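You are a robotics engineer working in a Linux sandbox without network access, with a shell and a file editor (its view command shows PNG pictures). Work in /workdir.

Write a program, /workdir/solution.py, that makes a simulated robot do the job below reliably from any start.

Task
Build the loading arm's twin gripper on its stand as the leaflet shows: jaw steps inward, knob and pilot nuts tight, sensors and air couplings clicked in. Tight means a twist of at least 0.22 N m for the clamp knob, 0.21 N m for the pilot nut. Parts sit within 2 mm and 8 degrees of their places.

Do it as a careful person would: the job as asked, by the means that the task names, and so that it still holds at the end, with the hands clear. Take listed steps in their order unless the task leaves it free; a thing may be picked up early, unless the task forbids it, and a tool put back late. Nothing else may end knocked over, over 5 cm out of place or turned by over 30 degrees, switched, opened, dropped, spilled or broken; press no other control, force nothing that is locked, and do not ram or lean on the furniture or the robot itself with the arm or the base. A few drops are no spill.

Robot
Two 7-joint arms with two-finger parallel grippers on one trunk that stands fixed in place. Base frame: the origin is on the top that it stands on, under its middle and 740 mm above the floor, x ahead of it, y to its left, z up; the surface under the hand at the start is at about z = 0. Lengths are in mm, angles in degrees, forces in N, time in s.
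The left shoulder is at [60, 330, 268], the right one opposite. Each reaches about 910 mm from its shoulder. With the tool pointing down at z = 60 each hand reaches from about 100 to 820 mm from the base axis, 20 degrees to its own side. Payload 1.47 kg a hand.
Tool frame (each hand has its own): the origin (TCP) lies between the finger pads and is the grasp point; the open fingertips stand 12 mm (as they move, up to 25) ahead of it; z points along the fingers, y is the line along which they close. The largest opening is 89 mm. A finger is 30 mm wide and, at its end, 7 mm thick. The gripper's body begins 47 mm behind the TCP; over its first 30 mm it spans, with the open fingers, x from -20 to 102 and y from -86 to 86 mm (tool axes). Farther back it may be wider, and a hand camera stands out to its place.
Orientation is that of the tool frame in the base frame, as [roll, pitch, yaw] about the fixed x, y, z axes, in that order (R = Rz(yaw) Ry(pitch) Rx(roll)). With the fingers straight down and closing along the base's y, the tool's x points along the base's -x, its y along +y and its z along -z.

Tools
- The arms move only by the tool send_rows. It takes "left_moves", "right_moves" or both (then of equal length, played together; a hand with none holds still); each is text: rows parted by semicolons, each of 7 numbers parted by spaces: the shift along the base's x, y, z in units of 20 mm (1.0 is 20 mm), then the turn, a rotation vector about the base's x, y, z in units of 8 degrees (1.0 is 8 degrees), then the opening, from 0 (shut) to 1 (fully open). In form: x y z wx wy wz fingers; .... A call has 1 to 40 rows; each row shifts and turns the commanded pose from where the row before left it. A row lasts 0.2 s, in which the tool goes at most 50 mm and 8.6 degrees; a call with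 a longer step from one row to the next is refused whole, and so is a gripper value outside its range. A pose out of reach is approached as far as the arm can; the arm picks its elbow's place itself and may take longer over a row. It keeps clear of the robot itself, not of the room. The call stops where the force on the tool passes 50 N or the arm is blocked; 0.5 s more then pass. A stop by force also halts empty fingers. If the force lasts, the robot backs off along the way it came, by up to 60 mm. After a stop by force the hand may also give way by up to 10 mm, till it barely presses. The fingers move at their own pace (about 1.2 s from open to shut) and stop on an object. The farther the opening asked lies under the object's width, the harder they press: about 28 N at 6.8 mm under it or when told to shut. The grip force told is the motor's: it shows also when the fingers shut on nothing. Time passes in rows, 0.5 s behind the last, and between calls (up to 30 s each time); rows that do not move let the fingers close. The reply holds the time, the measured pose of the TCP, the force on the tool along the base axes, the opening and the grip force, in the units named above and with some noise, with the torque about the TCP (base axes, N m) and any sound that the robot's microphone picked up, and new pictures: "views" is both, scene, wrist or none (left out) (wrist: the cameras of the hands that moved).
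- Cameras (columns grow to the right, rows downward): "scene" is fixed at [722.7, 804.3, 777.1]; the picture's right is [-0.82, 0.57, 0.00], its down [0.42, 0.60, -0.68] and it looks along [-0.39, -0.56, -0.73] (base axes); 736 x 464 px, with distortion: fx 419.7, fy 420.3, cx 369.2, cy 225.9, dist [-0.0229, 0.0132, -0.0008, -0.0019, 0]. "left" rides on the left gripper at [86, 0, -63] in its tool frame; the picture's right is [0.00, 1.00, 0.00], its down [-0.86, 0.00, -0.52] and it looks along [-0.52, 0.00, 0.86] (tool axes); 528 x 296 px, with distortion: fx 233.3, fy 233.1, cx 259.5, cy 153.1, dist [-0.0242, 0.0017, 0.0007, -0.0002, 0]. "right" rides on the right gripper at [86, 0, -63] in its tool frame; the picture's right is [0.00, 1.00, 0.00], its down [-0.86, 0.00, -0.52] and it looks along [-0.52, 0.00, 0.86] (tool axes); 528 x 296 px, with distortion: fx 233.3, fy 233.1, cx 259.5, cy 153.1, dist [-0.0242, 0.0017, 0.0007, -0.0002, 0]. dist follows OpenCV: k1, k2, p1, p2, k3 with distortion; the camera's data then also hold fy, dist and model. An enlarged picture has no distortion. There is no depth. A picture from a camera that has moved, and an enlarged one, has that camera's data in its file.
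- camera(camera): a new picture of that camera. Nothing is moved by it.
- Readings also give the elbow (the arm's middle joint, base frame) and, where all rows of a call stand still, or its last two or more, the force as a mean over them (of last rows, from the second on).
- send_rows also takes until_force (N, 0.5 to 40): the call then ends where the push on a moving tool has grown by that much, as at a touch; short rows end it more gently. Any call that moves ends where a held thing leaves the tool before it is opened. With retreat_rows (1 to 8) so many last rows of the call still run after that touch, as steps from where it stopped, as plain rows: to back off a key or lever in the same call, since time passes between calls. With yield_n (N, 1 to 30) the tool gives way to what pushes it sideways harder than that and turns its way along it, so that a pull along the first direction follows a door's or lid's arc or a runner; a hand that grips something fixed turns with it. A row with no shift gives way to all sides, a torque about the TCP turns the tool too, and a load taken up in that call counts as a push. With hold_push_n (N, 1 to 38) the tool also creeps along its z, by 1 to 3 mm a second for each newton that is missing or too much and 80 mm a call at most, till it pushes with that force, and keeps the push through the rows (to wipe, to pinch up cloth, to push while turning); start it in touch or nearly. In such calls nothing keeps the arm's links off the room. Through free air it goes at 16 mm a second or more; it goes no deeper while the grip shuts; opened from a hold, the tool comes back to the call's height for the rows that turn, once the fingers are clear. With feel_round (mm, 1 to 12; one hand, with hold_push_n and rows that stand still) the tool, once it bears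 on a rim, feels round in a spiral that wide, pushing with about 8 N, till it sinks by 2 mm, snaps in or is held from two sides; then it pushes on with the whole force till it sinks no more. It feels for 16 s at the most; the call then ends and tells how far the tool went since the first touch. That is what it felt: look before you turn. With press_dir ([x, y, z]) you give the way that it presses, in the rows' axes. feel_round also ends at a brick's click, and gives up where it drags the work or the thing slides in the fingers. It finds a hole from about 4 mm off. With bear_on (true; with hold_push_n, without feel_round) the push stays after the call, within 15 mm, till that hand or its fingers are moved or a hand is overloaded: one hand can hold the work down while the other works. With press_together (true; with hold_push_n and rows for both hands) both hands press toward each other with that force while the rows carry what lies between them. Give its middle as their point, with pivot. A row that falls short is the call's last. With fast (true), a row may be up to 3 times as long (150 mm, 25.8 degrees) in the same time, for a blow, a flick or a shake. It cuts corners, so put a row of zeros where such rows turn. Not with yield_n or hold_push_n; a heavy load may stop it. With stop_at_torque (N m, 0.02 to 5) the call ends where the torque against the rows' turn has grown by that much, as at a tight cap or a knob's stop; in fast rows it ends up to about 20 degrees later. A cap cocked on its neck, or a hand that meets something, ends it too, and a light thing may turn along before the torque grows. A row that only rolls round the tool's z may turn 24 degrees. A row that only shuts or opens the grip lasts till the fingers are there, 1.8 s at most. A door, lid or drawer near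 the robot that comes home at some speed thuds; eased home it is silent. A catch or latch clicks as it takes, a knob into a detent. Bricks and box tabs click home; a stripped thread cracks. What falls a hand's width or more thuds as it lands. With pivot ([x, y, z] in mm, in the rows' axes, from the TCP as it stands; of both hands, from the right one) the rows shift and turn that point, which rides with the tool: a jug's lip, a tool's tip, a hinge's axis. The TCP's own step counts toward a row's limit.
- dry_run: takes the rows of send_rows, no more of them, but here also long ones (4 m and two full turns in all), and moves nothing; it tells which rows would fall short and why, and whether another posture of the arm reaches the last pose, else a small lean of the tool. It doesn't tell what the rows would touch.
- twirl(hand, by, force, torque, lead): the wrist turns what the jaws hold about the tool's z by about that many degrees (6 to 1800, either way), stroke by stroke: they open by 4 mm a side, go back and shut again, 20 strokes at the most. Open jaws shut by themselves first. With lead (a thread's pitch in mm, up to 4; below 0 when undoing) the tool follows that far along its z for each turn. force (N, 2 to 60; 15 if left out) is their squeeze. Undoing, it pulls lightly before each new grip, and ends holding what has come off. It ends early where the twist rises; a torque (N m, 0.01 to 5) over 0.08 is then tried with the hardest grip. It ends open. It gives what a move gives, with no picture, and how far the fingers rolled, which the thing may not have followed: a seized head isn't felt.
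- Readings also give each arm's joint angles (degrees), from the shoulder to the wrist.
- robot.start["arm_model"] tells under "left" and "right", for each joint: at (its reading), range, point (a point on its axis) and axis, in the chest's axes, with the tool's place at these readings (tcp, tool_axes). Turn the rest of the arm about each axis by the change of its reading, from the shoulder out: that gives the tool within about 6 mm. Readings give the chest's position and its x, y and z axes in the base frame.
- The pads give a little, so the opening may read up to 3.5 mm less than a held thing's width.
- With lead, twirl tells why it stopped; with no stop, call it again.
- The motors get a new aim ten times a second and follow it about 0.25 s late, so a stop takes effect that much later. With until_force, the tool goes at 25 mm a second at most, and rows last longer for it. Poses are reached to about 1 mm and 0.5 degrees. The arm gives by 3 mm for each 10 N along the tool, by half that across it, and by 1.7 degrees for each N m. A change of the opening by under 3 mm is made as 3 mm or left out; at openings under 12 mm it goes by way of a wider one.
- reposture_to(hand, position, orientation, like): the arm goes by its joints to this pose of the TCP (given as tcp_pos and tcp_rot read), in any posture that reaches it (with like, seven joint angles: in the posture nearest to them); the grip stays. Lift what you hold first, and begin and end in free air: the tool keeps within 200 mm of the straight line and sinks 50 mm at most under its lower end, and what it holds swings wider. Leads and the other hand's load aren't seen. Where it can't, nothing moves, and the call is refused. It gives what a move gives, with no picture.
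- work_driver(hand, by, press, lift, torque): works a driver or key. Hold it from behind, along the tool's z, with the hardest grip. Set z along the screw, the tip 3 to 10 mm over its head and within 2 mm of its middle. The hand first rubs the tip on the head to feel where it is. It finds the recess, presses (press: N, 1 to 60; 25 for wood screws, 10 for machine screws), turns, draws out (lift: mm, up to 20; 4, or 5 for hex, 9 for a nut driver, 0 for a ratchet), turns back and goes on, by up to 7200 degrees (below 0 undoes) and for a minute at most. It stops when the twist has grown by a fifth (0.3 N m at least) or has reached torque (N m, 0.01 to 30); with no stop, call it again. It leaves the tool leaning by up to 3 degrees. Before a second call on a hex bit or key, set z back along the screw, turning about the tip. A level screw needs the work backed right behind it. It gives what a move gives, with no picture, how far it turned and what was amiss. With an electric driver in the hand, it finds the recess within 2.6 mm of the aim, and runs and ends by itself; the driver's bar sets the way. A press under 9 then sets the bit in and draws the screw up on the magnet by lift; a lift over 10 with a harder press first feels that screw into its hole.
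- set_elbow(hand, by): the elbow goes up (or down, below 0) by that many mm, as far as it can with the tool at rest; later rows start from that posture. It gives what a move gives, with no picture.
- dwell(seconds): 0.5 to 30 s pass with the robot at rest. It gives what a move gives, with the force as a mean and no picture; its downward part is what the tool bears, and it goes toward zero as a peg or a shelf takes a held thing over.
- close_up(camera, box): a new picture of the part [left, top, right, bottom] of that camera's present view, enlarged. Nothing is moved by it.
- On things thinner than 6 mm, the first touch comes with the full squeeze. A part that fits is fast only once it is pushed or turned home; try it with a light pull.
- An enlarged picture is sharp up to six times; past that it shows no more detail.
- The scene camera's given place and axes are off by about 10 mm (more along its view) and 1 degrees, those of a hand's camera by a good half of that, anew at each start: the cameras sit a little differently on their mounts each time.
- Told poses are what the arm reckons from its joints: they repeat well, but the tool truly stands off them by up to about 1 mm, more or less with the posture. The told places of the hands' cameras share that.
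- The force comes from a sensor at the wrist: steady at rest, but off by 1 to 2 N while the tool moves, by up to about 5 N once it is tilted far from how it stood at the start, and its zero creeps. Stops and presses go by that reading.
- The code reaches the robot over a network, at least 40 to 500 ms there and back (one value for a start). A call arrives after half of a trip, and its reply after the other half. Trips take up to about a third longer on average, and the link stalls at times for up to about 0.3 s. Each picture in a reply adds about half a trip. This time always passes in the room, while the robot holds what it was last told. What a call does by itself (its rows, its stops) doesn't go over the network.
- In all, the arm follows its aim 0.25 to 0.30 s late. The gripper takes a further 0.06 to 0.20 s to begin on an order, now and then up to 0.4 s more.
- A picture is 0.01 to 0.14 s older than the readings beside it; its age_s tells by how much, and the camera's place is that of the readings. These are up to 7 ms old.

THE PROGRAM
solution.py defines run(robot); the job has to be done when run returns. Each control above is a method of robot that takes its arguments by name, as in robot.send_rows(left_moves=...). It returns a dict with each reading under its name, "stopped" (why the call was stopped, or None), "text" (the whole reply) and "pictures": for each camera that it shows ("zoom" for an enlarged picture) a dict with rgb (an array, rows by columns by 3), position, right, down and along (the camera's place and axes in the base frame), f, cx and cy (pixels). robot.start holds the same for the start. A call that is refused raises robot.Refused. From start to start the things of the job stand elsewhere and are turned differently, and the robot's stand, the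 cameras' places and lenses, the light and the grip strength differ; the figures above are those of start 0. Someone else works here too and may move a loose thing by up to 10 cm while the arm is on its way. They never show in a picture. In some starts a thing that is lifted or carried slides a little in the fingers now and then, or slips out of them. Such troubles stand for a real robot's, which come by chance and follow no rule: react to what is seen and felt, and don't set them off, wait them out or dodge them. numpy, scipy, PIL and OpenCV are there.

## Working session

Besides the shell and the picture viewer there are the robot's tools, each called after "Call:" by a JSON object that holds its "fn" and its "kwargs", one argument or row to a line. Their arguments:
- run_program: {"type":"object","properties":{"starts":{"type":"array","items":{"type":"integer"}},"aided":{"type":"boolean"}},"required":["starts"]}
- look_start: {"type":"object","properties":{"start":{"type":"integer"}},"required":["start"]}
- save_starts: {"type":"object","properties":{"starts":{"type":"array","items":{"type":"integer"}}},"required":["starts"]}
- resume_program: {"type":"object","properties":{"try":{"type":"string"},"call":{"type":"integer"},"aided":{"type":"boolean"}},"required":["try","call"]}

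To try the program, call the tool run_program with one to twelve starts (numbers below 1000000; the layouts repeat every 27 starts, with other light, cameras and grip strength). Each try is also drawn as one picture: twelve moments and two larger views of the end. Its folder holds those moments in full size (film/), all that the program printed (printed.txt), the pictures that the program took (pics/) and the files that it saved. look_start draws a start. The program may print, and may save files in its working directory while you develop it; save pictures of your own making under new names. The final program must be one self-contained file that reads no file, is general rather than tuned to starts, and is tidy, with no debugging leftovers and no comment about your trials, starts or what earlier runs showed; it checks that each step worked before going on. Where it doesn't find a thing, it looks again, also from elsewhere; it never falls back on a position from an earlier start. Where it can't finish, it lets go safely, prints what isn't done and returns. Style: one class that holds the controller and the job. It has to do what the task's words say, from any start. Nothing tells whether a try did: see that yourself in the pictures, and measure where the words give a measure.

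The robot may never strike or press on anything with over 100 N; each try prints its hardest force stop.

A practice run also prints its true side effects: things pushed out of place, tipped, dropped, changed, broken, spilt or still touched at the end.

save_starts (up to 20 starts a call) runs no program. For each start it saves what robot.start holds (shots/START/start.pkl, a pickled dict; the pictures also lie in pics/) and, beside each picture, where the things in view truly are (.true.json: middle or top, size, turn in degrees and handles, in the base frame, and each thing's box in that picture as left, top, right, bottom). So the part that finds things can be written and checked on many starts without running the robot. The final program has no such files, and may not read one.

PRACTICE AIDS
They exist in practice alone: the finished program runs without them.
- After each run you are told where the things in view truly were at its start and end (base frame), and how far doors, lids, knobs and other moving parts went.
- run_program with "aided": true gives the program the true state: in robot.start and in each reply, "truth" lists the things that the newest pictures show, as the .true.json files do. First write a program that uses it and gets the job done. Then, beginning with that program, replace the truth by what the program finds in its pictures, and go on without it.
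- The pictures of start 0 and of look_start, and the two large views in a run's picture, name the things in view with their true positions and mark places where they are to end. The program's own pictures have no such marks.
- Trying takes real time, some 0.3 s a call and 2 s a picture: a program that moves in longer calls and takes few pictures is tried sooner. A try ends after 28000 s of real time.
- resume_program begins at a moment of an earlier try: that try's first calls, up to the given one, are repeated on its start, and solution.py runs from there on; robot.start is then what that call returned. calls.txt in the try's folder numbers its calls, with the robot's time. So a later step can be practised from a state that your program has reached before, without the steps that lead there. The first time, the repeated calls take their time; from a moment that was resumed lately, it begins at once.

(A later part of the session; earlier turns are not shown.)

```bash
cd /workdir; cat src/m_controller.py
```

```text
# ---------------------------------------------------------------- the controller and the job

BIG_THINGS = {'bar': 'blue', 'rack': 'white', 'rest': 'wood'}
TWIST = 0.3                 # N m, with a margin over what counts as tight
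THREAD_TOP = 11.8           # how far over its seat a nut or knob is let go, just clear of its thread
LEAD = 1.5                  # mm a turn
FEWEST_TURNS = 3.5          # a thread that is tight sooner is crossed
PLUG_PUSH = 31              # N, more than the pads hold by friction: upright fingers then bear on the plug's collar
ARM_GIVE = 0.15             # mm for each newton across the tool


class Setback(Exception):
    """A step did not go as planned."""


class GripperBuilder:
    """Drives the two arms and builds the twin gripper."""

    def __init__(self, robot):
        self.robot = robot
        self.readings = dict(robot.start)
        self.start_pictures = robot.start['pictures']
        self.aim = {hand: self.tool(hand) for hand in HANDS}    # the commanded poses
        self.arrivals = dict.fromkeys(HANDS, 1)                 # how many readings each aim rests on
        self.opening = dict.fromkeys(HANDS, FULL_OPENING)
        self.mounts = {}                                        # the cameras' measured places on the tools
        self.bench = self.stand = self.leaflet = None
        self.main, self.side = HANDS                            # the assembling and the helping hand
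        self.hand = self.main                                   # the hand that is at work
        self.things = []                                        # what lies on the bench
        self.built = []                                         # the steps that are done
        self.held = None
        self.clicked = False                                    # whether the plug at hand is heard to be home
        self.slipped_at = None                                  # where a part has just left the fingers
        self.lost = []                                          # places round which something has to be sought
        self.searches = []                                      # the searches of the bench that a step has left
        self.shunned = []                                       # hands and tool poses that have failed
        self.random = np.random.default_rng(0)

    # ------------------------------------------------------------ moving

    def call(self, control, **arguments):
        try:
            reply = getattr(self.robot, control)(**arguments)
        except self.robot.Refused as refusal:
            raise Setback(f'{control} was refused: {refusal}') from refusal
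        self.readings.update(reply)
        for sound in re.findall(r'\b(?:snap|pop)\b', reply['text'].partition('heard:')[2]):
            self.clicked = sound == 'snap'
        return reply

    def tool(self, hand=None):
        hand = hand or self.hand
        return frame(*self.readings[f'{hand}_tcp_pos'], *self.readings[f'{hand}_tcp_rot'])

    def width(self):
        return self.readings[f'{self.hand}_width']

    def force(self):
        return np.array(self.readings[f'{self.hand}_contact_force'])

    def joints(self):
        return self.readings[f'{self.hand}_joint angles']

    def reset_aim(self):
        self.aim[self.hand], self.arrivals[self.hand] = self.tool(), 0

    def send(self, poses, **options):
        """Commands poses that lie a row apart; tells whether the call ran to its end."""
        moves = {f'{self.hand}_moves': rows(self.aim[self.hand], poses, self.opening[self.hand])}
        stopped = self.call('send_rows', views='none', **moves, **options)['stopped']
        self.aim[self.hand] = self.tool() if stopped else poses[-1]
        return not stopped

    def follow(self, poses, opening=None, **options):
        """Takes the tool through poses that lie a row apart; tells whether it got to the last."""
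        hand = self.hand
        if opening is not None:
            self.opening[hand] = opening
        for first in range(0, len(poses), 40):
            batch = poses[first:first + 40]
            arrived = self.send(batch, **options) and np.less(gap(self.tool(), batch[-1]), (5, 3)).all()
            if arrived and not options:
                self.arrivals[hand] += 1
                self.aim[hand] = blend(batch[-1], self.tool(), 1 / min(self.arrivals[hand], 4))
            elif not arrived or 'hold_push_n' in options:
                self.reset_aim()
            self.check_hold()
            if not arrived:
                return False
        return True

    def go(self, goal, stride=40.0, **options):
        return self.follow(line(self.aim[self.hand], goal, stride), **options)

    def rise(self, height):
        """Lifts the tool straight up, gently at first."""
        start = self.aim[self.hand]
        return self.follow([raised(start, min(height, h)) for h in (4, 12, *np.arange(28, height + 16, 16))])

    def set_fingers(self, opening):
        self.follow([self.aim[self.hand]], opening)

    def check_hold(self):
        if self.held and self.width() < max(self.held['width'] - 5, self.held['width'] / 2):
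            self.lose(self.held['kind'], 'slipped out of the fingers')

    def lose(self, kind, how):
        self.held, self.slipped_at = None, self.tool()[:3, 3]
        self.lost.append(self.slipped_at)
        raise Setback(f'the {kind} {how}')

    def assembly(self):
        """The solids of the stand and of what is built on it, in the stand's frame."""
        return MODELS['stand'] + [dict(solid, pose=seat @ solid['pose'])
                                  for kind, seat in self.built for solid in MODELS[kind]]

    def fixtures(self):
        """Bounding shapes of the robot's trunk, the leaflet, the wall and the stand with all on it."""
        return np.vstack([bounds(TRUNK + arm_base('left') + arm_base('right'), frame()), bounds(WALL, self.bench),
                          bounds(EASEL, self.leaflet), bounds(self.assembly() + BOLTS, self.stand)])

    def obstacles(self, hand, but=None):
        """Bounding shapes of all that a hand and its arm must keep clear of."""
        idle = other(hand)
        tool, elbow = self.tool(idle), np.array(self.readings[f'{idle}_elbow'])
        if idle == self.hand and self.mounts:
            tool = self.resting_poses(idle)[0]
            elbow = posture(idle, tool)[1]
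        balls = np.array([(0, 0, -40, 90), (80, 0, -80, 45), (0, 0, -140, 70), (0, 0, -230, 65)], float)
        balls[:, :3] = place(tool, balls[:, :3])
        found = posture(idle, tool)
        balls = np.vstack([balls, arm_balls(idle, elbow, found[2] if found else balls[-1, :3])])
        arm = [post(r, z - r, z + r, 'white', x, y) for x, y, z, r in balls]
        arm.append(post(116, 205, 345, 'white', *SHOULDERS[idle][:2]))
        return np.vstack([bounds(TRUNK + arm, frame()), KEEP_OUT[idle], bounds(WALL, self.bench),
                          bounds(EASEL, self.leaflet), bounds(self.assembly(), self.stand)]
                         + [thing['boxes'] for thing in self.things if thing is not but])

    def load_balls(self, points, opening):
        """The hand and points of the held part, as balls in the tool's frame."""
        load = place(self.held['pose'], points) if self.held else np.zeros((0, 3))
        return np.vstack([hand_balls(round(opening)), np.c_[load, np.zeros(len(load))]])

    def meets_itself(self, poses, opening):
        """Whether the robot would stop on a way to keep clear of its own body."""
        moves = rows(self.aim[self.hand], poses[::-(len(poses) // 40 + 1)][::-1], min(opening, FULL_OPENING))
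        return 'would meet' in self.call('dry_run', **{f'{self.hand}_moves': moves})['text']

    def travel(self, goals, opening=None, onward=()):
        """Takes the hand by a free way to the first goal that it can get to and go on from; tells whether it did."""
        hand, start = self.hand, self.aim[self.hand]
        bar_known = self.built or self.known('bar') or self.held
        unseen = bounds([block(-2000, 2000, -2000, 2000, -50, 47 if bar_known else 110, 'white')], frame())
        boxes = np.vstack([self.obstacles(hand), unseen])

        def fingers_can_move(pose):
            return (opening is None or abs(opening - self.width()) < 3
                    or clearance(hand, pose, swept_balls(self.width(), opening), boxes) > 3)

        early = fingers_can_move(start)
        on_the_way = opening if opening and early else self.width()
        balls = self.load_balls(self.held and part_points(self.held['kind']), on_the_way)
        for goal in (goal for goal in goals if early or fingers_can_move(goal)):
            ways = itertools.islice(routes(hand, self.aim[hand], self.joints()[6], goal, balls, boxes), 0, 12, 4)
            poses = next((way for way in ways if not self.meets_itself([*way, *onward], on_the_way)), None)
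            if poses:
                if early and not all(map(fingers_can_move, poses[:9])):
                    self.set_fingers(opening)
                if self.take_way(poses, opening if early else None):
                    if not early:
                        self.set_fingers(opening)
                    return True
        return False

    def take_way(self, poses, opening):
        """Follows a long way, at half the pace with a load, and keeps the elbow up where the arm's model has it."""
        for piece in np.array_split(poses, len(poses) // 18 + 1):
            if self.held:
                piece = [pose for a, b in zip([self.aim[self.hand], *piece], piece) for pose in (blend(a, b, 0.5), b)]
            self.arrivals[self.hand] = 0
            arrived = self.follow(list(piece), opening)
            if abs(self.joints()[2]) > 25:
                self.call('set_elbow', hand=self.hand, by=250)
                self.reset_aim()
            if not arrived:
                return False
        return True

    def unwind(self, height, lean):
        """Turns the hand's camera away from its own arm, which leaves the wrist free both ways."""
        bearing, radius = arm_terms(self.hand, self.tool(), 0)[:2]
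        goal = arm_pose(self.hand, [bearing, np.clip(radius, 260 + 3 * lean, 450), height, 0, -lean, 0])
        angles = Rotation.from_matrix(goal[:3, :3]).as_euler('xyz', degrees=True)
        self.call('reposture_to', hand=self.hand, position=goal[:3, 3].tolist(), orientation=angles.tolist(),
                  like=posture(self.hand, goal)[0].tolist())
        self.reset_aim()

    def resting_poses(self, hand):
        """Poses that fold an arm up high; first those away from the other arm, the stand and the wall."""
        def merit(pose):
            wall = min(420 - place(inverse(self.bench), pose[:3, 3])[1], 130)
            return 10 * wall + gap(pose, self.bench)[0] + np.linalg.norm(pose[:3, 3] - SHOULDERS[other(hand)])

        return sorted((arm_pose(hand, [bearing, 380, 740, 0, -70, 0]) for bearing in range(-90, 91, 15)),
                      key=merit, reverse=True)

    def park(self):
        if not self.travel(self.resting_poses(self.hand)):
            raise Setback(f'the {self.hand} arm finds no way to rest')

    def use(self, hand):
        """Gets the other arm out of the way and a hand ready to work."""
        if hand != self.hand:
            self.park()
            self.hand = hand
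        if hand not in self.mounts:
            self.calibrate()

    # ------------------------------------------------------------ looking

    def look(self, point=None, zoom=1.0, middle=None):
        """An enlarged picture from the hand's camera, about a point or a pixel."""
        wide, mount = self.start_pictures[self.hand], self.mounts.get(self.hand, CAMERA_MOUNT)
        size = np.array(wide['rgb'].shape[1::-1], float)
        if point is not None:
            local = place(inverse(self.tool() @ mount), point)
            middle = [wide['cx'], wide['cy']] + wide['f'] * local[:2] / max(local[2], 1)
        corner = np.clip((size / 2 if middle is None else middle) - size / zoom / 2, 0, size - size / zoom)
        box = np.r_[corner, corner + size / zoom].tolist()
        picture = self.call('close_up', camera=self.hand, box=box)['pictures']['zoom']
        tool, opening = self.tool(), self.width()
        fingers = bounds(finger_solids(opening) + knuckle_solids(opening), tool)
        return dict(view_of(picture, tool @ mount, fingers), tool=tool, opening=opening)

    def find_stand(self):
        """Finds the stand roughly, shifting the arms till it shows; the leaflet stands on its far side."""
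        pictures = [self.start_pictures[camera] for camera in ('scene', *HANDS)]
        for height, lean, least in ((345, 0, 0.7), (460, 25, 0.7), (520, 40, 0.7), (400, 10, 0.55), (345, 0, 0.3)):
            for self.hand in HANDS:
                self.unwind(height, lean)
            for view in (view_of(picture, camera_pose(picture), NOTHING) for picture in pictures):
                for pose in rough_poses([view], 'stand', 'green', least=least):
                    self.stand = self.bench = pose
                    self.leaflet = pose @ frame(y=190)
                    self.main, self.side = sorted(HANDS, key=lambda hand: place(inverse(pose), SHOULDERS[hand])[1])
                    self.hand = self.side
                    return
            pictures = [self.call('camera', camera=camera)['pictures'][camera] for camera in ('scene', *HANDS)]
        raise Setback('the stand is not in sight')

    def calibrate(self):
        """Measures the camera's place on the hand, and the stand's, from views of the fingers and the stand."""
        outward = heading(self.stand[:3, 3] - SHOULDERS[self.hand])
        fingers, sights = [], []
        for along, yaw, lean in ((0, 0, 15), (-60, -70, 0), (60, -135, -10), (60, 70, 25), (-60, 135, 5)):
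            point = place(self.stand, [along, 0, 20])
            if self.travel([vantage(point, outward + yaw * less, lean + more, distance) for less, more, distance
                            in ((1, 0, 230), (1, -lean, 240), (0.8, -lean, 260), (0.5, 20, 260))], FULL_OPENING):
                fingers.append(self.look(zoom=1.7, middle=(260, 235)))
                sights.append(self.look())
        if not sights:
            raise Setback(f'the {self.hand} hand cannot get over the stand')
        mount = pose_of(np.median([rough_mount(view)[:3, 3] for view in fingers], axis=0), CAMERA_MOUNT[:3, :3])
        views = [dict(view, pose=view['tool'] @ mount) for view in sights]
        stand = big_thing(views, 'stand', lies_about('stand', self.stand), 45)
        if not stand:
            raise Setback('the stand does not look as expected')
        mount, stand, share = calibrated(mount, fingers, sights, stand['pose'])
        if share < 0.3:
            raise Setback(f'the {self.hand} camera cannot be measured')
        self.mounts[self.hand] = mount
        if self.hand == self.main:
            self.stand = stand
            self.bench = min((stand, stand @ frame(yaw=180)), key=lambda pose: gap(pose, self.bench)[1])
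< truncated lines 276-652 >
...self.held = dict(kind=kind, grip=grip, width=self.width(), origin=thing['pose'],
                         pose=frame(*missed) @ inverse(grip['pose']))

    def lift_clear(self, slant):
        """Lifts the held part off its place, drawing it away from whatever stands close to it."""
        start, boxes = self.aim[self.hand], self.obstacles(self.hand)
        balls = self.load_balls(CORNERS[self.held['kind']], self.width())

        def way(shift):
            return [frame(*shift * min(height / 2 - 1, 1) + slant * height, height) @ start
                    for height in (2, 3, 4, 10, 18, 28, 42, 56, 68)]

        def merit(shift):
            rooms = [clearance(self.hand, pose, balls, boxes) for pose in way(shift)[1:]]
            return np.clip(rooms, -2, 3).sum() - np.hypot(*shift) / 8

        shifts = [np.array(polar(length, angle)) for length in (4, 9, 16) for angle in range(0, 360, 45)]
        self.follow(way(max([np.zeros(2)] + shifts, key=merit)))

    def let_go(self, opening, height):
        self.held = None
        self.set_fingers(opening)
        self.rise(height)

    def put_down(self, puts=()):
        """Sets the held part on the bench by the first stance that can be got to; failing all, as it hangs."""
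        for put in itertools.islice(itertools.chain(puts, self.ways_down()), 10):
            if self.travel([raised(put['over'], 6)], onward=[put['tool']]):
                self.go(raised(put['tool'], 14), 5, until_force=9)
                self.go(raised(put['tool'], -2), 1.2, until_force=4)
                self.things.append(dict(thing_at(self.held['kind'], put['goal']), sure=True))
                self.let_go(put['opening'], STANDOFF)
                return
        kind = self.held['kind']
        self.travel([pose_of(spot + 130 * UP, (frame(yaw=yaw) @ self.tool())[:3, :3])
                     for spot in self.free_spots(self.hand, kind) for yaw in (0, 60, -60, 120, -120, 180)])
        self.go(raised(self.aim[self.hand], 10 - self.tool()[2, 3]), 5, until_force=5)
        self.let_go(self.width() + 8, STANDOFF)
        self.lose(kind, 'cannot be set down as planned')

    def ways_down(self):
        """Stances in which the held part, as it sits in the fingers, is put back or laid on the bench."""
        kind, origin, boxes = self.held['kind'], self.held['origin'], self.obstacles(self.hand)
        goals = [origin] if kind == 'bar' or lies_as_usual(kind, origin) and origin[2, 3] < 9.5 else []
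        goals += [rested(kind, frame(0, 0, 0, *way, yaw)[:3, :3], spot) for way in RESTING[kind]
                  for spot in self.free_spots(self.hand, kind) for yaw in range(0, period(kind, *way), 30)]
        grip = dict(self.held['grip'], pose=inverse(self.held['pose']))
        for goal in goals:
            for put in stances(self.hand, kind, goal, boxes, STANDOFF, 75, 30, choice=[grip])[1](0)[:2]:
                yield dict(put, goal=goal)

    def see_held(self, view):
        """Measures how the held part sits; returns by how much it has sunk and turned between the pads."""
        kind, pivot = self.held['kind'], frame(z=fingertip(self.width()) - 6)

        def fitted(start, spread):
            def shifted(change):
                return pivot @ nudged(frame(), start + change) @ inverse(pivot) @ self.held['pose']

            sight = view, MODELS[kind], view['fingers'], lambda change: (view['tool'] @ shifted(change), view['pose'])
            change, shares = fit_edges([sight], spread + [2 if kind == 'body' else 0.05], [2.5, 2, 1.5, 1, 1, 0.7])
            return dict(pose=shifted(change), share=shares[0], slide=np.abs(start + change)[[2, 4]],
                        edges=level_edges(view, MODELS[kind], view['tool'] @ shifted(change), view['fingers']))

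        kept = dict(fitted(np.zeros(6), [0.4, 0.2, 0.3, 0.05, 0.3]), slide=np.zeros(2))
        moved = max((fitted(np.array([0, 0, sunk, 0, turned, 0]), [0.15 + abs(turned) / 40, 0.2, 2, 0.05, 3])
                     for sunk in (0, 3.5, 7) for turned in (0, -4, 4, -8, 8, -16, 16, -24, 24, -32, 32)),
                    key=lambda fit: fit['edges'])
        best = moved if moved['edges'] > 1.6 * kept['edges'] + 3 else kept
        self.held['pose'] = best['pose']
        return best['slide'] if best['share'] > 0.27 else np.full(2, np.inf)

    def see_stand(self, view, blockers=NOTHING):
        """The stand's pose as one view shows it, free of the arm's error there."""
        stand, share = fit_pose([view], self.assembly(), self.stand, [1.5, 1.5, 0.7, 0, 0, 0.15],
                                [2.5, 2, 1.5, 1, 1, 0.7], blockers)
        return stand if share > 0.2 and gap(stand, self.stand)[0] < 3 else self.stand

    def line_up(self, seat, puts):
        """Brings the held part to just over its seat; returns the stance in which it will be seated."""
        kind = self.held['kind']
        put = next((put for put in puts[:4] if self.travel([put['over']], onward=[put['tool']])), None)
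        if not put:
            raise Setback(f'the {kind} cannot be brought over its seat')
        for _ in range(3):
            part = self.tool() @ self.held['pose']
            spin = min(spins(kind), key=lambda spin: gap(self.stand @ seat @ spin, part)[1])
            view = self.look((part[:3, 3] + self.stand[:3] @ seat[:, 3]) / 2, 1.0 if kind == 'bar' else 1.4)
            sunk, turned = self.see_held(view)
            stand = self.see_stand(view, bounds(MODELS[kind], view['tool'] @ self.held['pose']))
            tool = stand @ seat @ spin @ inverse(self.held['pose'])
            room = clearance(self.hand, tool, hand_balls(round(self.width()) + 4), self.obstacles(self.hand))
            if (sunk or turned) and (room < 0 or sunk > 3 or turned > SLIDE_LIMIT.get(kind, 4)):
                break
            if turned < 6:
                self.go(raised(tool, ENTRY[kind] + 6), 8)
                return dict(put, tool=tool)
            self.go(raised(tool, ENTRY[kind] + HOVER), 8)
        raise Setback(f'the {kind} has slid in the fingers')

    def short_of(self, tool):
        return self.tool()[2, 3] - tool[2, 3]

    def press(self, force, rows=3, **options):
        self.follow([self.aim[self.hand]] * rows, hold_push_n=force, press_dir=[0, 0, -1], **options)

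    def lower(self, tool, force):
        """Lowers the held part over a tool pose till it bears; tells whether it got down to that pose."""
        self.go(raised(tool, -8), 2.5, until_force=force)
        return abs(self.short_of(tool)) < 2.5

    def slide_home(self, kind, tool):
        """Lowers the held part along its guide, feeling for the way or turning a little where it catches."""
        for twist in (0, 0, *{'bar': (0.4, -0.4, 0.9, -0.9), 'body': (2, -2, 4.5, -4.5)}.get(kind, (0,))):
            aim = nudged(tool, np.r_[np.zeros(5), twist])
            self.go(raised(aim, min(self.short_of(tool) + 3, ENTRY[kind] + 6)), 8)
            if self.lower(aim, 12):
                return
            if not twist:
                self.press(12, feel_round=3)
                if self.lower(pose_of(np.r_[self.tool()[:2, 3], tool[2, 3]], tool[:3, :3]), 14):
                    return
        raise Setback(f'the {kind} does not go home')

    def slot_home(self, kind, tool):
        """Lowers the held jaw into its slot, shifting it across where it lands on the rim and along on the pin."""
        axes, shift = (tool @ self.held['pose'])[:3, :2], np.zeros(2)
        trials = [itertools.cycle(step * np.array([1, -1, 0, 2, -2])) for step in (1.0, 0.75)]
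        for _ in range(12):
            aim = frame(*axes @ shift) @ tool
            self.follow([raised(aim, min(self.short_of(tool) + 3, ENTRY[kind] + 5))] * 3)
            if self.lower(aim, 10):
                return
            if self.short_of(tool) < 0:
                break
            on_rim = int(self.short_of(tool) > 8.7)
            shift[on_rim] = next(trials[on_rim])
        raise Setback(f'the {kind} does not go home')

    def screw_home(self, kind, tool):
        """Sets the held part on its thread and turns it till it is tight; takes it off if it does not get so."""
        self.go(raised(tool, THREAD_TOP), 1.5, until_force=5)
        if self.short_of(tool) > ENTRY[kind] + 2.5:
            raise Setback(f'the {kind} does not meet its thread')
        terms = arm_terms(self.hand, self.aim[self.hand], self.joints()[6])
        self.follow(sweep(self.hand, terms, np.r_[terms[:5], max(terms[5], 75)]))
        held, self.held, turns = self.held, None, 0.0
        for _ in range(6):
            reply = self.twirl(kind, 1800, torque=TWIST, lead=LEAD)
            turns += reply.get('fingers rolled', 0) / 360
            if 'torque asked' in (reply['stopped'] or ''):
                if turns > FEWEST_TURNS:
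                    return
                break
            height = max(THREAD_TOP - LEAD * turns, 1)
            self.go(pose_of(raised(tool, height)[:3, 3], self.aim[self.hand][:3, :3]), until_force=6)
        for _ in range(4):
            self.twirl(kind, -1800, lead=-LEAD)
            if self.width() < held['width'] + 3:
                self.held, self.opening[self.hand] = held, 0
                break
        raise Setback(f'the {kind} does not run down its thread and get tight')

    def twirl(self, kind, by, **options):
        reply = self.call('twirl', hand=self.hand, by=by, force=20, **options)
        self.reset_aim()
        self.opening[self.hand] = self.width()
        if self.width() < 10:
            self.lose(kind, 'has come off its thread')
        return reply

    def push_straight(self, rest):
        """Pushes down ever harder till a plug snaps in, making up for the arm's give to the side, and eases off."""
        start, drift = self.tool(), np.zeros(3)
        for _ in range(10):
            if self.clicked or not self.send([frame(*-drift[:2], -3.5) @ self.aim[self.hand]] * 4):
                break
            load = self.force() - rest
            if load[2] > PLUG_PUSH:
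                break
            drift = drift / 2 + self.tool()[:3, 3] - start[:3, 3] - ARM_GIVE * load
        self.send([pose_of(self.tool()[:3, 3], self.aim[self.hand][:3, :3])] * 2)

    def click_home(self, kind, tool):
        """Pushes the held plug till it snaps in; one that slides in the pads instead is left to be taken anew."""
        rest = self.force()
        self.go(raised(tool, -2), 1.5, until_force=8)
        for _ in range(2):
            if self.short_of(tool) > 7.3:
                self.press(12, feel_round=3)
        if self.short_of(tool) > 7.3:
            raise Setback(f'the {kind} does not find its socket')
        self.push_straight(rest)
        if not self.clicked:
            self.lose(kind, 'has not clicked in')

    def seen_height(self, kind, seat):
        """How far over its seat a part is seen to be; None if it is not seen there."""
        view = self.look(place(self.stand @ seat, MIDDLES[kind]), 1.0 if kind == 'bar' else 1.8)
        stand = self.see_stand(view, bounds(MODELS[kind], self.stand @ seat))
        blockers, fits = np.vstack([bounds(self.assembly(), stand), view['fingers']]), []
        for height in (0, 3.5, 6.5, 9.5, 13):
            pose, share = fit_pose([view], MODELS[kind], stand @ raised(seat, height), [0.3, 0.3, 0.7, 0.5, 0.5, 1.5],
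                                   [2, 1.5, 1, 1, 0.7], blockers)
            merit = share * level_edges(view, MODELS[kind], pose, blockers) * (1 if height else 1.35)
            fits.append((merit, share, height and pose[2, 3] - stand[2] @ seat[:, 3]))
        _, share, height = max(fits)
        pose = stand @ raised(seat, height)
        colour = colour_match(with_evidence(view, pose[:3, 3], self.fixtures()), kind, pose)
        return height if share > 0.4 and colour > 0.1 else None

    def confirm(self, seat, held, put):
        """Makes sure by sight, or else by feel, that a part has stayed on its seat; takes back one that is proud."""
        kind = held['kind']
        height = self.seen_height(kind, seat)
        if height == 0:
            return
        self.go(raised(put['tool'], height or 0), 4, until_force=7)
        self.set_fingers(0)
        if abs(self.width() - held['width']) > 3:
            self.lose(kind, 'is not on its seat')
        self.held = held
        if height or not self.lower(put['tool'], 7):
            raise Setback(f'the {kind} stands proud of its seat')
        self.let_go(put['opening'], ENTRY[kind] + HOVER + 10)

    def recover(self):
        """Backs out after a setback, and lays down what the hand still holds."""
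        if not self.held:
            self.set_fingers(min(max(self.opening[self.hand], self.width() + 8), FULL_OPENING))
        self.rise(max(10, 165 - self.tool()[2, 3]))
        if self.held:
            self.put_down()

    # ------------------------------------------------------------ the job

    def survey(self):
        """Measures the stand, and finds the leaflet and the parts."""
        self.use(self.main)
        self.find_leaflet()
        self.search(self.bench_points(40))

    def fit(self, kind, seat):
        """One step of the leaflet."""
        put = self.regain(kind, seat) or self.line_up(seat, self.fetch(kind, seat))
        held = self.held
        self.shunned.append((self.hand, put['tool']))
        home = (self.screw_home if kind in SCREWS else self.click_home if kind in PLUGS
                else self.slot_home if kind == 'jaw' else self.slide_home)
        home(kind, put['tool'])
        self.let_go(max(put['opening'], self.width()), ENTRY[kind] + HOVER + 10)
        if kind not in SCREWS + PLUGS:
            self.confirm(seat, held, put)
        self.built.append((kind, seat))
        self.shunned.pop()
        if kind == 'bar':
            self.lost.append(held['origin'][:3, 3])

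    def insist(self, step, *arguments):
        """Does a step, backing out and beginning it anew after a setback; tells whether it is done."""
        for attempt in range(10):
            try:
                if attempt:
                    self.recover()
                step(*arguments)
                return True
            except Setback as setback:
                print(f'Setback: {setback}.')
        return False

    def leave(self):
        if self.to_fit():
            self.recover()
        self.park()

    def run(self):
        try:
            if self.insist(self.find_stand) and self.insist(self.survey):
                for kind, seat in STEPS[len(self.built):]:
                    self.searches = [(hand, reach) for reach in (560, 440, 360) for hand in (self.main, self.side)]
                    if not self.insist(self.fit, kind, seat):
                        break
        finally:
            if self.bench is not None:
                self.insist(self.leave)
            print(f'Not fitted: {", ".join(self.to_fit())}.' if self.to_fit() else 'The twin gripper is built.')


def run(robot):
    GripperBuilder(robot).run()
```

```bash
cd /workdir; sed -n 274,470p src/m_controller.py
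```

```text
            self.stand = stand
            self.bench = min((stand, stand @ frame(yaw=180)), key=lambda pose: gap(pose, self.bench)[1])

    def find_leaflet(self):
        """Measures where the leaflet stands, which the arms must keep clear of."""
        middle, facing = place(self.bench, [0, 260, 110]), heading(self.bench[:, 1])
        for turned in (150, -150, 180, 120, -120, 90, -90):
            if self.travel([vantage(middle, facing + turned, lean, 400) for lean in (-20, -10, 0)], FULL_OPENING):
                view = self.look()
                rough = leaflet_in(with_evidence(view, middle), self.bench)
                pose, share = fit_pose([view], LEAFLET, rough, [6, 6, 0, 0, 0, 2], [6, 4, 4, 3, 2, 2])
                if share > 0.36:
                    self.leaflet = pose
                    return
        raise Setback('the leaflet is not in sight')

    def on_bench(self, points):
        along, across, _ = place(inverse(self.bench), points).T
        return (along > -600) & (along < 720) & (across > -330) & (across < 440)

    def bench_points(self, spacing):
        """Points all over the free part of the bench."""
        points = place(self.bench, list(itertools.product(
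            np.arange(-560, 681, spacing), np.arange(-300, 401, spacing), [10])))
        return points[(distances(self.fixtures(), points).min(0) > 15) & (points[:, 0] > -60)]

    def known(self, *kinds):
        return [thing for thing in self.things if thing['kind'] in kinds]

    def to_fit(self):
        """The kinds of the parts that are still to be fitted, in their order."""
        return [kind for kind, _ in STEPS[len(self.built):]]

    def short_of_parts(self, kind):
        return sum(thing['sure'] for thing in self.known(kind)) < self.to_fit().count(kind)

    def forget(self, things):
        self.things = [thing for thing in self.things if not any(thing is gone for gone in things)]

    def blockers(self):
        return np.vstack([self.fixtures()] + [thing['boxes'] for thing in self.known(*BIG_THINGS)])

    def certainties(self):
        """Bounding shapes of all that is known for sure."""
        return np.vstack([self.fixtures()] + [thing['boxes'] for thing in self.things if thing['sure']])

    def take_in_big_things(self, views):
        for kind, colour in BIG_THINGS.items():
            if not self.known(kind) and not (kind == 'bar' and self.built):
                for pose in rough_poses(views, kind, colour, self.blockers()):
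                    found = [big_thing(views, kind, lies_about(kind, pose), 18, self.blockers())]
                    if kind == 'bar' and not (found[0] and found[0]['edges'] > 0.65):
                        found.append(fallen_bar(views, pose, self.blockers()))
                    if any(found):
                        self.things.append(max(filter(None, found), key=lambda thing: thing['edges']))
                        break

    def take_in(self, view, shown=0.8):
        """Brings the list of loose parts up to date with a view, where it shows them as well as any before."""
        boxes, eye = self.blockers(), view['pose'][:3, 3]
        stale = [thing for thing in self.known(*COUNTS)
                 if shown_share(view, thing['kind'], thing['pose'], boxes) > shown
                 and np.linalg.norm(thing['pose'][:3, 3] - eye) < max(250, 1.1 * thing['range'])]
        self.forget(stale)
        fresh = [dict(thing, sure=not self.built and lies_as_usual(thing['kind'], thing['pose']))
                 for thing in parts_in(view, self.to_fit(), boxes, self.known(*COUNTS), self.on_bench)
                 if thing['shown'] > 0.75]
        self.things += fresh
        for old in stale:
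            rivals = [thing for thing in fresh if overlaps(old, thing['boxes']) or overlaps(thing, old['boxes'])]
            again = examined([view], old['kind'], slid(view, old['kind'], old['pose'], 5, True)[1], boxes)
            weight = again['evidence'] * (1.35 if old['studied'] else 0.87)
            if convincing(again, expected=True) and all(weight > rival['evidence'] for rival in rivals):
                self.forget(rivals)
                self.things.append(dict(again, sure=old['sure'], studied=old['studied']))
            elif not rivals and old['studied'] and colour_match(view, old['kind'], old['pose']) > 0.2:
                self.things.append(old)
            for rival in rivals:
                alike = old['studied'] or abs(tilt(rival['pose']) - tilt(old['pose'])) < 10
                if rival['kind'] == old['kind'] and alike:
                    rival.update(sure=old['sure'] or rival['sure'], studied=old['studied'])
        for kind in COUNTS:
            if not self.short_of_parts(kind):
                self.forget([thing for thing in self.known(kind) if not thing['sure']])

    def probe(self, views, kind):
        """Notes unexplained patches of a missing part's colour, which may show it leaning or lying on something."""
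        boxes = self.certainties()
        views = [without(with_evidence(view, boxes=boxes), kind, boxes, self.on_bench) for view in views]
        guesses = [part_round(views, kind, point, boxes) or thing_at(kind, frame(*point - MIDDLES[kind]))
                   for point in itertools.islice(strange_points(views, boxes), 6)]
        for guess in sorted(guesses, key=lambda thing: -thing['edges'])[:3]:
            if all(np.linalg.norm(middle_of(guess) - middle_of(thing)) > 30 for thing in self.known(kind)):
                self.things.append(guess)

    def search(self, points, farthest=560, stops=9):
        """Looks over points of the bench from as few poses as will show them, and takes in what it sees."""
        hand, boxes = self.hand, self.obstacles(self.hand)
        ring = ((260, 280, 0, 0), (260, 280, 25, 0), (400, 280, 18, 0), (520, 260, 18, 0), (620, 260, 30, 0),
                (700, 280, 45, 0), (300, 260, 10, 90), (300, 260, 10, -90))
        poses = [arm_pose(hand, [bearing + self.random.uniform(-8, 8), radius, height, 0, -lean, roll])
                 for bearing in range(-140, 141, 20) for radius, height, lean, roll in ring]
        poses += [vantage(point, heading(point - SHOULDERS[hand]) + self.random.uniform(-130, 130),
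                          self.random.uniform(-5, 20), self.random.uniform(0.6, 0.8) * farthest)
                  for point in self.random.choice(points, 60)]
        poses = [pose for pose in poses if clearance(hand, pose, hand_balls(FULL_OPENING), boxes) > 25]
        covers = np.array([in_sight(pose, points, farthest, boxes) for pose in poses]).reshape(-1, len(points))
        views = []
        while len(views) < 2 * stops and len(poses) and covers.sum(1).max() > len(points) / 120:
            best = np.argmax(covers.sum(1) / [1200 + gap(pose, self.aim[hand])[0] for pose in poses])
            if self.travel([poses[best]], FULL_OPENING):
                covers &= ~covers[best]
                views += [self.look(zoom=1.5, middle=corner) for corner in ((0, 0), (1000, 0))]
            covers[best] = False
        self.take_in_big_things(views)
        for view in views:
            self.take_in(with_evidence(view, boxes=boxes))
        kind = self.to_fit()[0]
        if kind in COUNTS and sum(thing['sure'] or thing['edges'] > CLEAR_FIT
                                  for thing in self.known(kind)) < self.to_fit().count(kind):
            self.probe(views, kind)

    def search_round(self, point):
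        """Searches the bench and the stand round a point."""
        points = np.array([(point[0] + x, point[1] + y, 10)
                           for x, y in itertools.product(range(-150, 151, 25), repeat=2) if np.hypot(x, y) <= 150])
        boxes = self.fixtures()
        for _ in range(10):
            points[distances(boxes, points).min(0) < 5, 2] += 10
        self.search(points[points[:, 2] < 110], 400, 3)

    def views_round(self, point):
        """Close views of a point from up to three sides, by the hand at work if it has room there."""
        for hand in (self.hand, other(self.hand), self.hand):
            boxes = self.obstacles(hand)
            poses = [vantage(point, heading(point - SHOULDERS[hand]) + yaw, lean, distance) for yaw, lean, distance
                     in itertools.product(range(-150, 151, 30), (-15, 0, 20, 45), (175, 230, 310))]
            poses = [pose for pose in poses if clearance(hand, pose, hand_balls(FULL_OPENING), boxes) > 12]
            if len(poses) > 8:
                break
        self.use(hand)
        sights = np.array([(pose @ CAMERA_MOUNT)[:3, 3] - point for pose in poses]).reshape(-1, 3)
        outline, boxes, views = point + 9 * np.vstack([np.eye(3), -np.eye(2, 3)]), self.certainties(), []
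        merit = np.array([-np.linalg.norm(sight) / 4 - 80 * hidden_by(boxes, outline, point + sight).mean()
                          for sight in sights])
        for _ in range(min(len(poses), 7)):
            best = np.argmax(merit - [gap(pose, self.aim[hand])[1] / 20 for pose in poses])
            if len(views) < 3 and self.travel([poses[best]], FULL_OPENING):
                views.append(self.look(point, np.linalg.norm(sights[best]) / 85))
                merit -= 60 * np.exp(-(np.linalg.norm(unit(sights) - unit(sights[best]), axis=1) / 0.5) ** 2)
            merit[best] = -np.inf
        return views

    def study(self, thing):
        """Looks at a doubtful part from several sides, and puts in its place what is found there in any attitude."""
        kind, middle, boxes = thing['kind'], middle_of(thing), self.certainties()
        views = [without(with_evidence(view, middle, boxes), kind, boxes, self.on_bench)
                 for view in self.views_round(middle)]
        points = [middle] + [point for point in itertools.islice(strange_points(views, boxes), 3)
                             if 8 < np.linalg.norm(point - middle) < 60]
        fits = [fit for fit in (part_round(views, kind, point, boxes) for point in points) if fit]
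        self.forget([thing])
        if fits or thing['edges'] > CLEAR_FIT:
            found = max(fits or [thing], key=lambda fit: fit['evidence'])
            self.forget([near for near in self.known(*COUNTS) if overlaps(near, found['boxes'])])
            self.things.append(dict(found, sure=True, studied=True))

    def inspect(self, thing):
        """Looks closely at a thing and its neighbours; returns it as it lies now, or None if that is in doubt."""
        kind, middle = thing['kind'], middle_of(thing)
        view = self.look(middle, 1.0 if kind == 'bar' else 1.9)
        if kind == 'bar':
            self.forget([thing])
            self.things += filter(None, [big_thing([view], kind, [thing['pose']], 25, self.fixtures())])
        else:
            self.take_in(with_evidence(view, middle, self.blockers()), 0.6)
        thing['sure'] = thing['studied']
        near = [found for found in self.known(kind) if np.linalg.norm(middle_of(found) - middle) < 12]
        if not near:
            self.lost.append(middle)
        return next((found for found in near if found['sure']), None)

    # ------------------------------------------------------------ planning

    def bias(self, hand, eager=True):
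        """A cost for a stance close to one that has failed and, if eager, for one far from where the hand is."""
        def cost(tool):
            shift, angle = gap(raised(tool, STANDOFF), self.aim[hand])
            likeness = [gap(tool, failed) for who, failed in self.shunned if who == hand]
            return (eager * (min(shift, 60) / 10 + shift / 100 + min(angle, 30) / 10)
                    + sum(8 + 25 * np.exp(-(turned / 40) ** 2) for away, turned in likeness if away < 40))
        return cost

    def takes(self, hand, thing):
        return stances(hand, thing['kind'], thing['pose'], self.obstacles(hand, thing), STANDOFF, skew=35,
                       bias=self.bias(hand), slants=(0, 0.6, -0.6))
```

```bash
cd /workdir; sed -n 470,655p src/m_controller.py
```

```text
    def seatings(self, kind, seat, steepest):
        return stances(self.main, kind, self.stand @ seat, self.obstacles(self.main), ENTRY[kind] + HOVER,
                       steepest, 30 if kind == 'bar' else 8, self.bias(self.main, eager=False))

    def free_spots(self, hand, kind):
        """Clear places on the bench that both this hand and the main hand reach well, the best first."""
        points = self.bench_points(30)
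        along, across, _ = place(inverse(self.bench), points).T
        room = distances(np.vstack([self.fixtures(), self.obstacles(hand), KEEP_OUT[hand]]), points).min(0)
        room -= np.abs(CORNERS[kind] - MIDDLES[kind]).max()
        away = {h: np.hypot(*(points - SHOULDERS[h])[:, :2].T) for h in HANDS}
        headroom = distances(self.fixtures(), points + 150 * UP).min(0)
        merit = np.minimum(room, 80) + np.minimum(headroom, 220) / 4 + np.minimum(across + 100, 0) / 4
        merit -= sum(np.maximum(np.abs(away[h] - 430) - 50, 0) for h in {hand, self.main}) / 4
        merit[(room < 20) | (across < -220) | (np.abs(along) > 480)] = -np.inf
        spots = []
        while len(spots) < 5 and merit.max() > -np.inf:
            spots.append(points[merit.argmax()] * [1, 1, 0])
            merit[np.linalg.norm(points - spots[-1], axis=1) < 70] = -np.inf
        return spots

    def plan_move(self, hand, thing, seatings=None):
        """A plan to lay a thing down in the clear, from where it gets nearer to its seat if one is given; or None."""
        kind, takes, spots = thing['kind'], self.takes(hand, thing), self.free_spots(hand, thing['kind'])
        boxes, main_boxes = self.obstacles(hand, thing), self.obstacles(self.main, thing)
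        tipped = upset(kind, thing['pose'])

        def onward(goal):
            there = stances(self.main, kind, goal, main_boxes, STANDOFF)
            if lies_as_usual(kind, goal):
                return cheapest(kind, there, seatings)
            if upset(kind, goal) < tipped - 20:
                return dict(cost=60 + upset(kind, goal) / 3)
            better = (plan for way in ways_to_lay(kind, upset(kind, goal) - 20)
                      for plan in moves(self.main, kind, there, way, spots[:3], main_boxes))
            return next((dict(cost=60 + plan['cost']) for plan in better), None)

        for way in ways_to_lay(kind):
            found = itertools.islice(moves(hand, kind, takes, way, spots, boxes), 24)
            plans = (dict(plan, thing=thing, cost=plan['cost'] + further['cost']) for plan in found
                     for further in [onward(plan['goal']) if seatings else dict(cost=0)] if further)
            best = min(itertools.islice(plans, 8), key=lambda plan: plan['cost'], default=None)
            if best:
                return best
        return None

    def plan_for(self, things, seatings):
        """The best plan to take one of some like parts to its seat or, failing that, to a better place; or None."""
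        plans = [dict(plan, hand=self.main, thing=thing, goal=None) for thing in things
                 for plan in [cheapest(thing['kind'], self.takes(self.main, thing), seatings)] if plan]
        for hand, thing in itertools.product((self.hand, other(self.hand)), things):
            if all(plan['cost'] > (90 if plan['goal'] is None else 200) for plan in plans):
                plan = self.plan_move(hand, thing, seatings)
                plans += [dict(plan, cost=plan['cost'] + 20)] if plan else []
        return min(plans, key=lambda plan: plan['cost'], default=None)

    def plan_room(self, things):
        """A plan to move a neighbour away from a part that cannot be taken; or None."""
        nears = [near for thing in things for near in self.known(*COUNTS)
                 if near is not thing and distances(thing['boxes'], middle_of(near)[None]).min() < 65]
        return next(filter(None, (self.plan_move(hand, near) for near in nears
                                  for hand in (self.hand, other(self.hand)))), None)

    def plan_drag(self, things):
        """A plan to drag a part that cannot be taken into the open; or None."""
        return next((plan for thing in things for hand in (self.hand, other(self.hand))
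                     for plan in drags(hand, thing, self.obstacles(hand, thing), self.bias(hand, eager=False))), None)

    def choose(self, kind, seat):
        """A plan for getting a part, first of all one that lies on the stand; while there is none, the hands search."""
        while True:
            doubtful = [thing for thing in self.known(kind) if not thing['sure']]
            if self.lost:
                self.search_round(self.lost.pop())
            elif doubtful and self.short_of_parts(kind):
                self.study(max(doubtful, key=lambda thing: thing['edges']))
            else:
                self.forget(doubtful)
                things, seatings = self.known(kind), self.seatings(kind, seat, SEAT_LEAN.get(kind, 1))
                stand = bounds(self.assembly(), self.stand)
                strays = [thing for thing in things if distances(stand, place(thing['pose'], CORNERS[kind])).min() < 4]
                plan = (self.plan_for(strays, seatings) or self.plan_drag(strays) or self.plan_for(things, seatings)
                        or self.plan_room(things) or self.plan_drag(things))
                if plan:
                    return plan
                if not self.searches:
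                    raise Setback(f'no {kind} is found that can be taken')
                hand, farthest = self.searches.pop(0)
                self.use(hand)
                self.search(self.bench_points(40), farthest)

    # ------------------------------------------------------------ handling

    def approach(self, plan):
        """Brings a hand over a part and suits the plan to how it is seen to lie; returns the plan, or None."""
        self.use(plan['hand'])
        for _ in range(3):
            take, boxes = plan['take'], self.obstacles(self.hand)
            roomy = clearance(self.hand, take['over'], swept_balls(take['opening'], FULL_OPENING), boxes) > 6
            if not any(self.travel([take['over']], opening, [take['tool']])
                       for opening in [FULL_OPENING] * int(roomy) + [take['opening']]):
                self.travel(self.resting_poses(self.hand)[:3])
                break
            thing = self.inspect(plan['thing'])
            if not thing:
                return None
            takes = self.takes(self.hand, thing)[1](plan['grip'])
            if not takes:
                break
            plan = dict(plan, thing=thing, take=takes[0])
            if np.less(gap(takes[0]['over'], self.tool()), (15, 25)).all():
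                return plan
        self.shunned.append((self.hand, plan['take']['tool']))
        return None

    def drag(self, plan):
        """Drags a part into the open under the shut fingertips, and leaves it to be looked for there."""
        take, thing = plan['take'], plan['thing']
        self.use(plan['hand'])
        self.shunned.append((self.hand, take['tool']))
        if self.travel([take['over']], take['opening'], [take['tool']]):
            self.go(blend(take['tool'], take['over'], 0.2), 5, until_force=3)
            self.go(blend(take['tool'], take['over'], -0.1), 1.2, until_force=3)
            start = raised(self.aim[self.hand], -1.5)
            self.follow([start] + line(start, frame(*plan['shift']) @ start, 4), until_force=20)
            self.go(take['over'] @ inverse(take['tool']) @ self.aim[self.hand], 10, until_force=20)
            self.forget([thing])
            self.lost.append(middle_of(thing) + plan['shift'] / 2)

    def fetch(self, kind, seat):
        """Gets a part into the main hand, held so that it can go to its seat; returns the stances there."""
        self.clicked = False
        for _ in range(10):
            plan = self.choose(kind, seat)
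            plan = self.drag(plan) if 'shift' in plan else self.approach(plan)
            if plan:
                self.grasp(plan)
                self.lift_clear((plan['take']['over'] - plan['take']['tool'])[:2, 3] / STANDOFF)
                if plan['goal'] is None:
                    return plan['puts']
                self.put_down([dict(put, goal=plan['goal']) for put in plan['puts'][:4]])
        raise Setback(f'no {kind} can be got')

    def regain(self, kind, seat):
        """Takes hold from straight above of a part that was left on its seat; returns the stance there, or None."""
        point, self.slipped_at = self.slipped_at, None
        if point is None or self.hand != self.main or np.hypot(*(point - self.stand[:3] @ seat[:, 3])[:2]) > 90:
            return None
        seatings = self.seatings(kind, seat, 1)
        plan = cheapest(kind, seatings, seatings)
        put = plan and plan['take']
        if not put or not self.travel([raised(put['over'], up) for up in (10, 40)], put['opening'], [put['tool']]):
            return None
        height = self.seen_height(kind, seat)
        if height is None:
            return None
        self.grasp(dict(plan, thing=thing_at(kind, self.stand @ raised(seat, height)), goal=None,
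                        take=dict(put, tool=raised(put['tool'], height))))
        self.lost.clear()
        return put

    def grasp(self, plan):
        """Comes down round a part and shuts the fingers on it."""
        thing, tool = plan['thing'], plan['take']['tool']
        kind, grip = thing['kind'], grips(thing['kind'])[plan['grip']]
        over = blend(plan['take']['over'], tool, 0.13)
        self.follow(line(self.aim[self.hand], over) + [over] * 4, plan['take']['opening'])
        self.go(tool, 5, until_force=7)
        around = gap(self.tool(), tool)[0] < 2.5
        if around:
            self.set_fingers(0)
        widths = [grip['width']] if plan['goal'] is None else [hold[2] for hold in HOLDS[kind]]
        if not around or not min(widths) - 4 < self.width() < min(max(widths) + 2.5, plan['take']['opening'] - 2):
            self.shunned.append((self.hand, tool))
            self.lost.append(middle_of(thing))
            thing.update(sure=kind == 'bar', studied=False, edges=0, range=np.inf)
            self.set_fingers(plan['take']['opening'])
            self.go(over, 10, until_force=15)
            raise Setback(f'the fingers do not get round the {kind} as planned')
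        self.forget([thing])
        missed = place(inverse(self.tool()), tool[:3, 3]) * [1, 0, 1]
        self.held = dict(kind=kind, grip=grip, width=self.width(), origin=thing['pose'],
                         pose=frame(*missed) @ inverse(grip['pose']))

    def lift_clear(self, slant):
```

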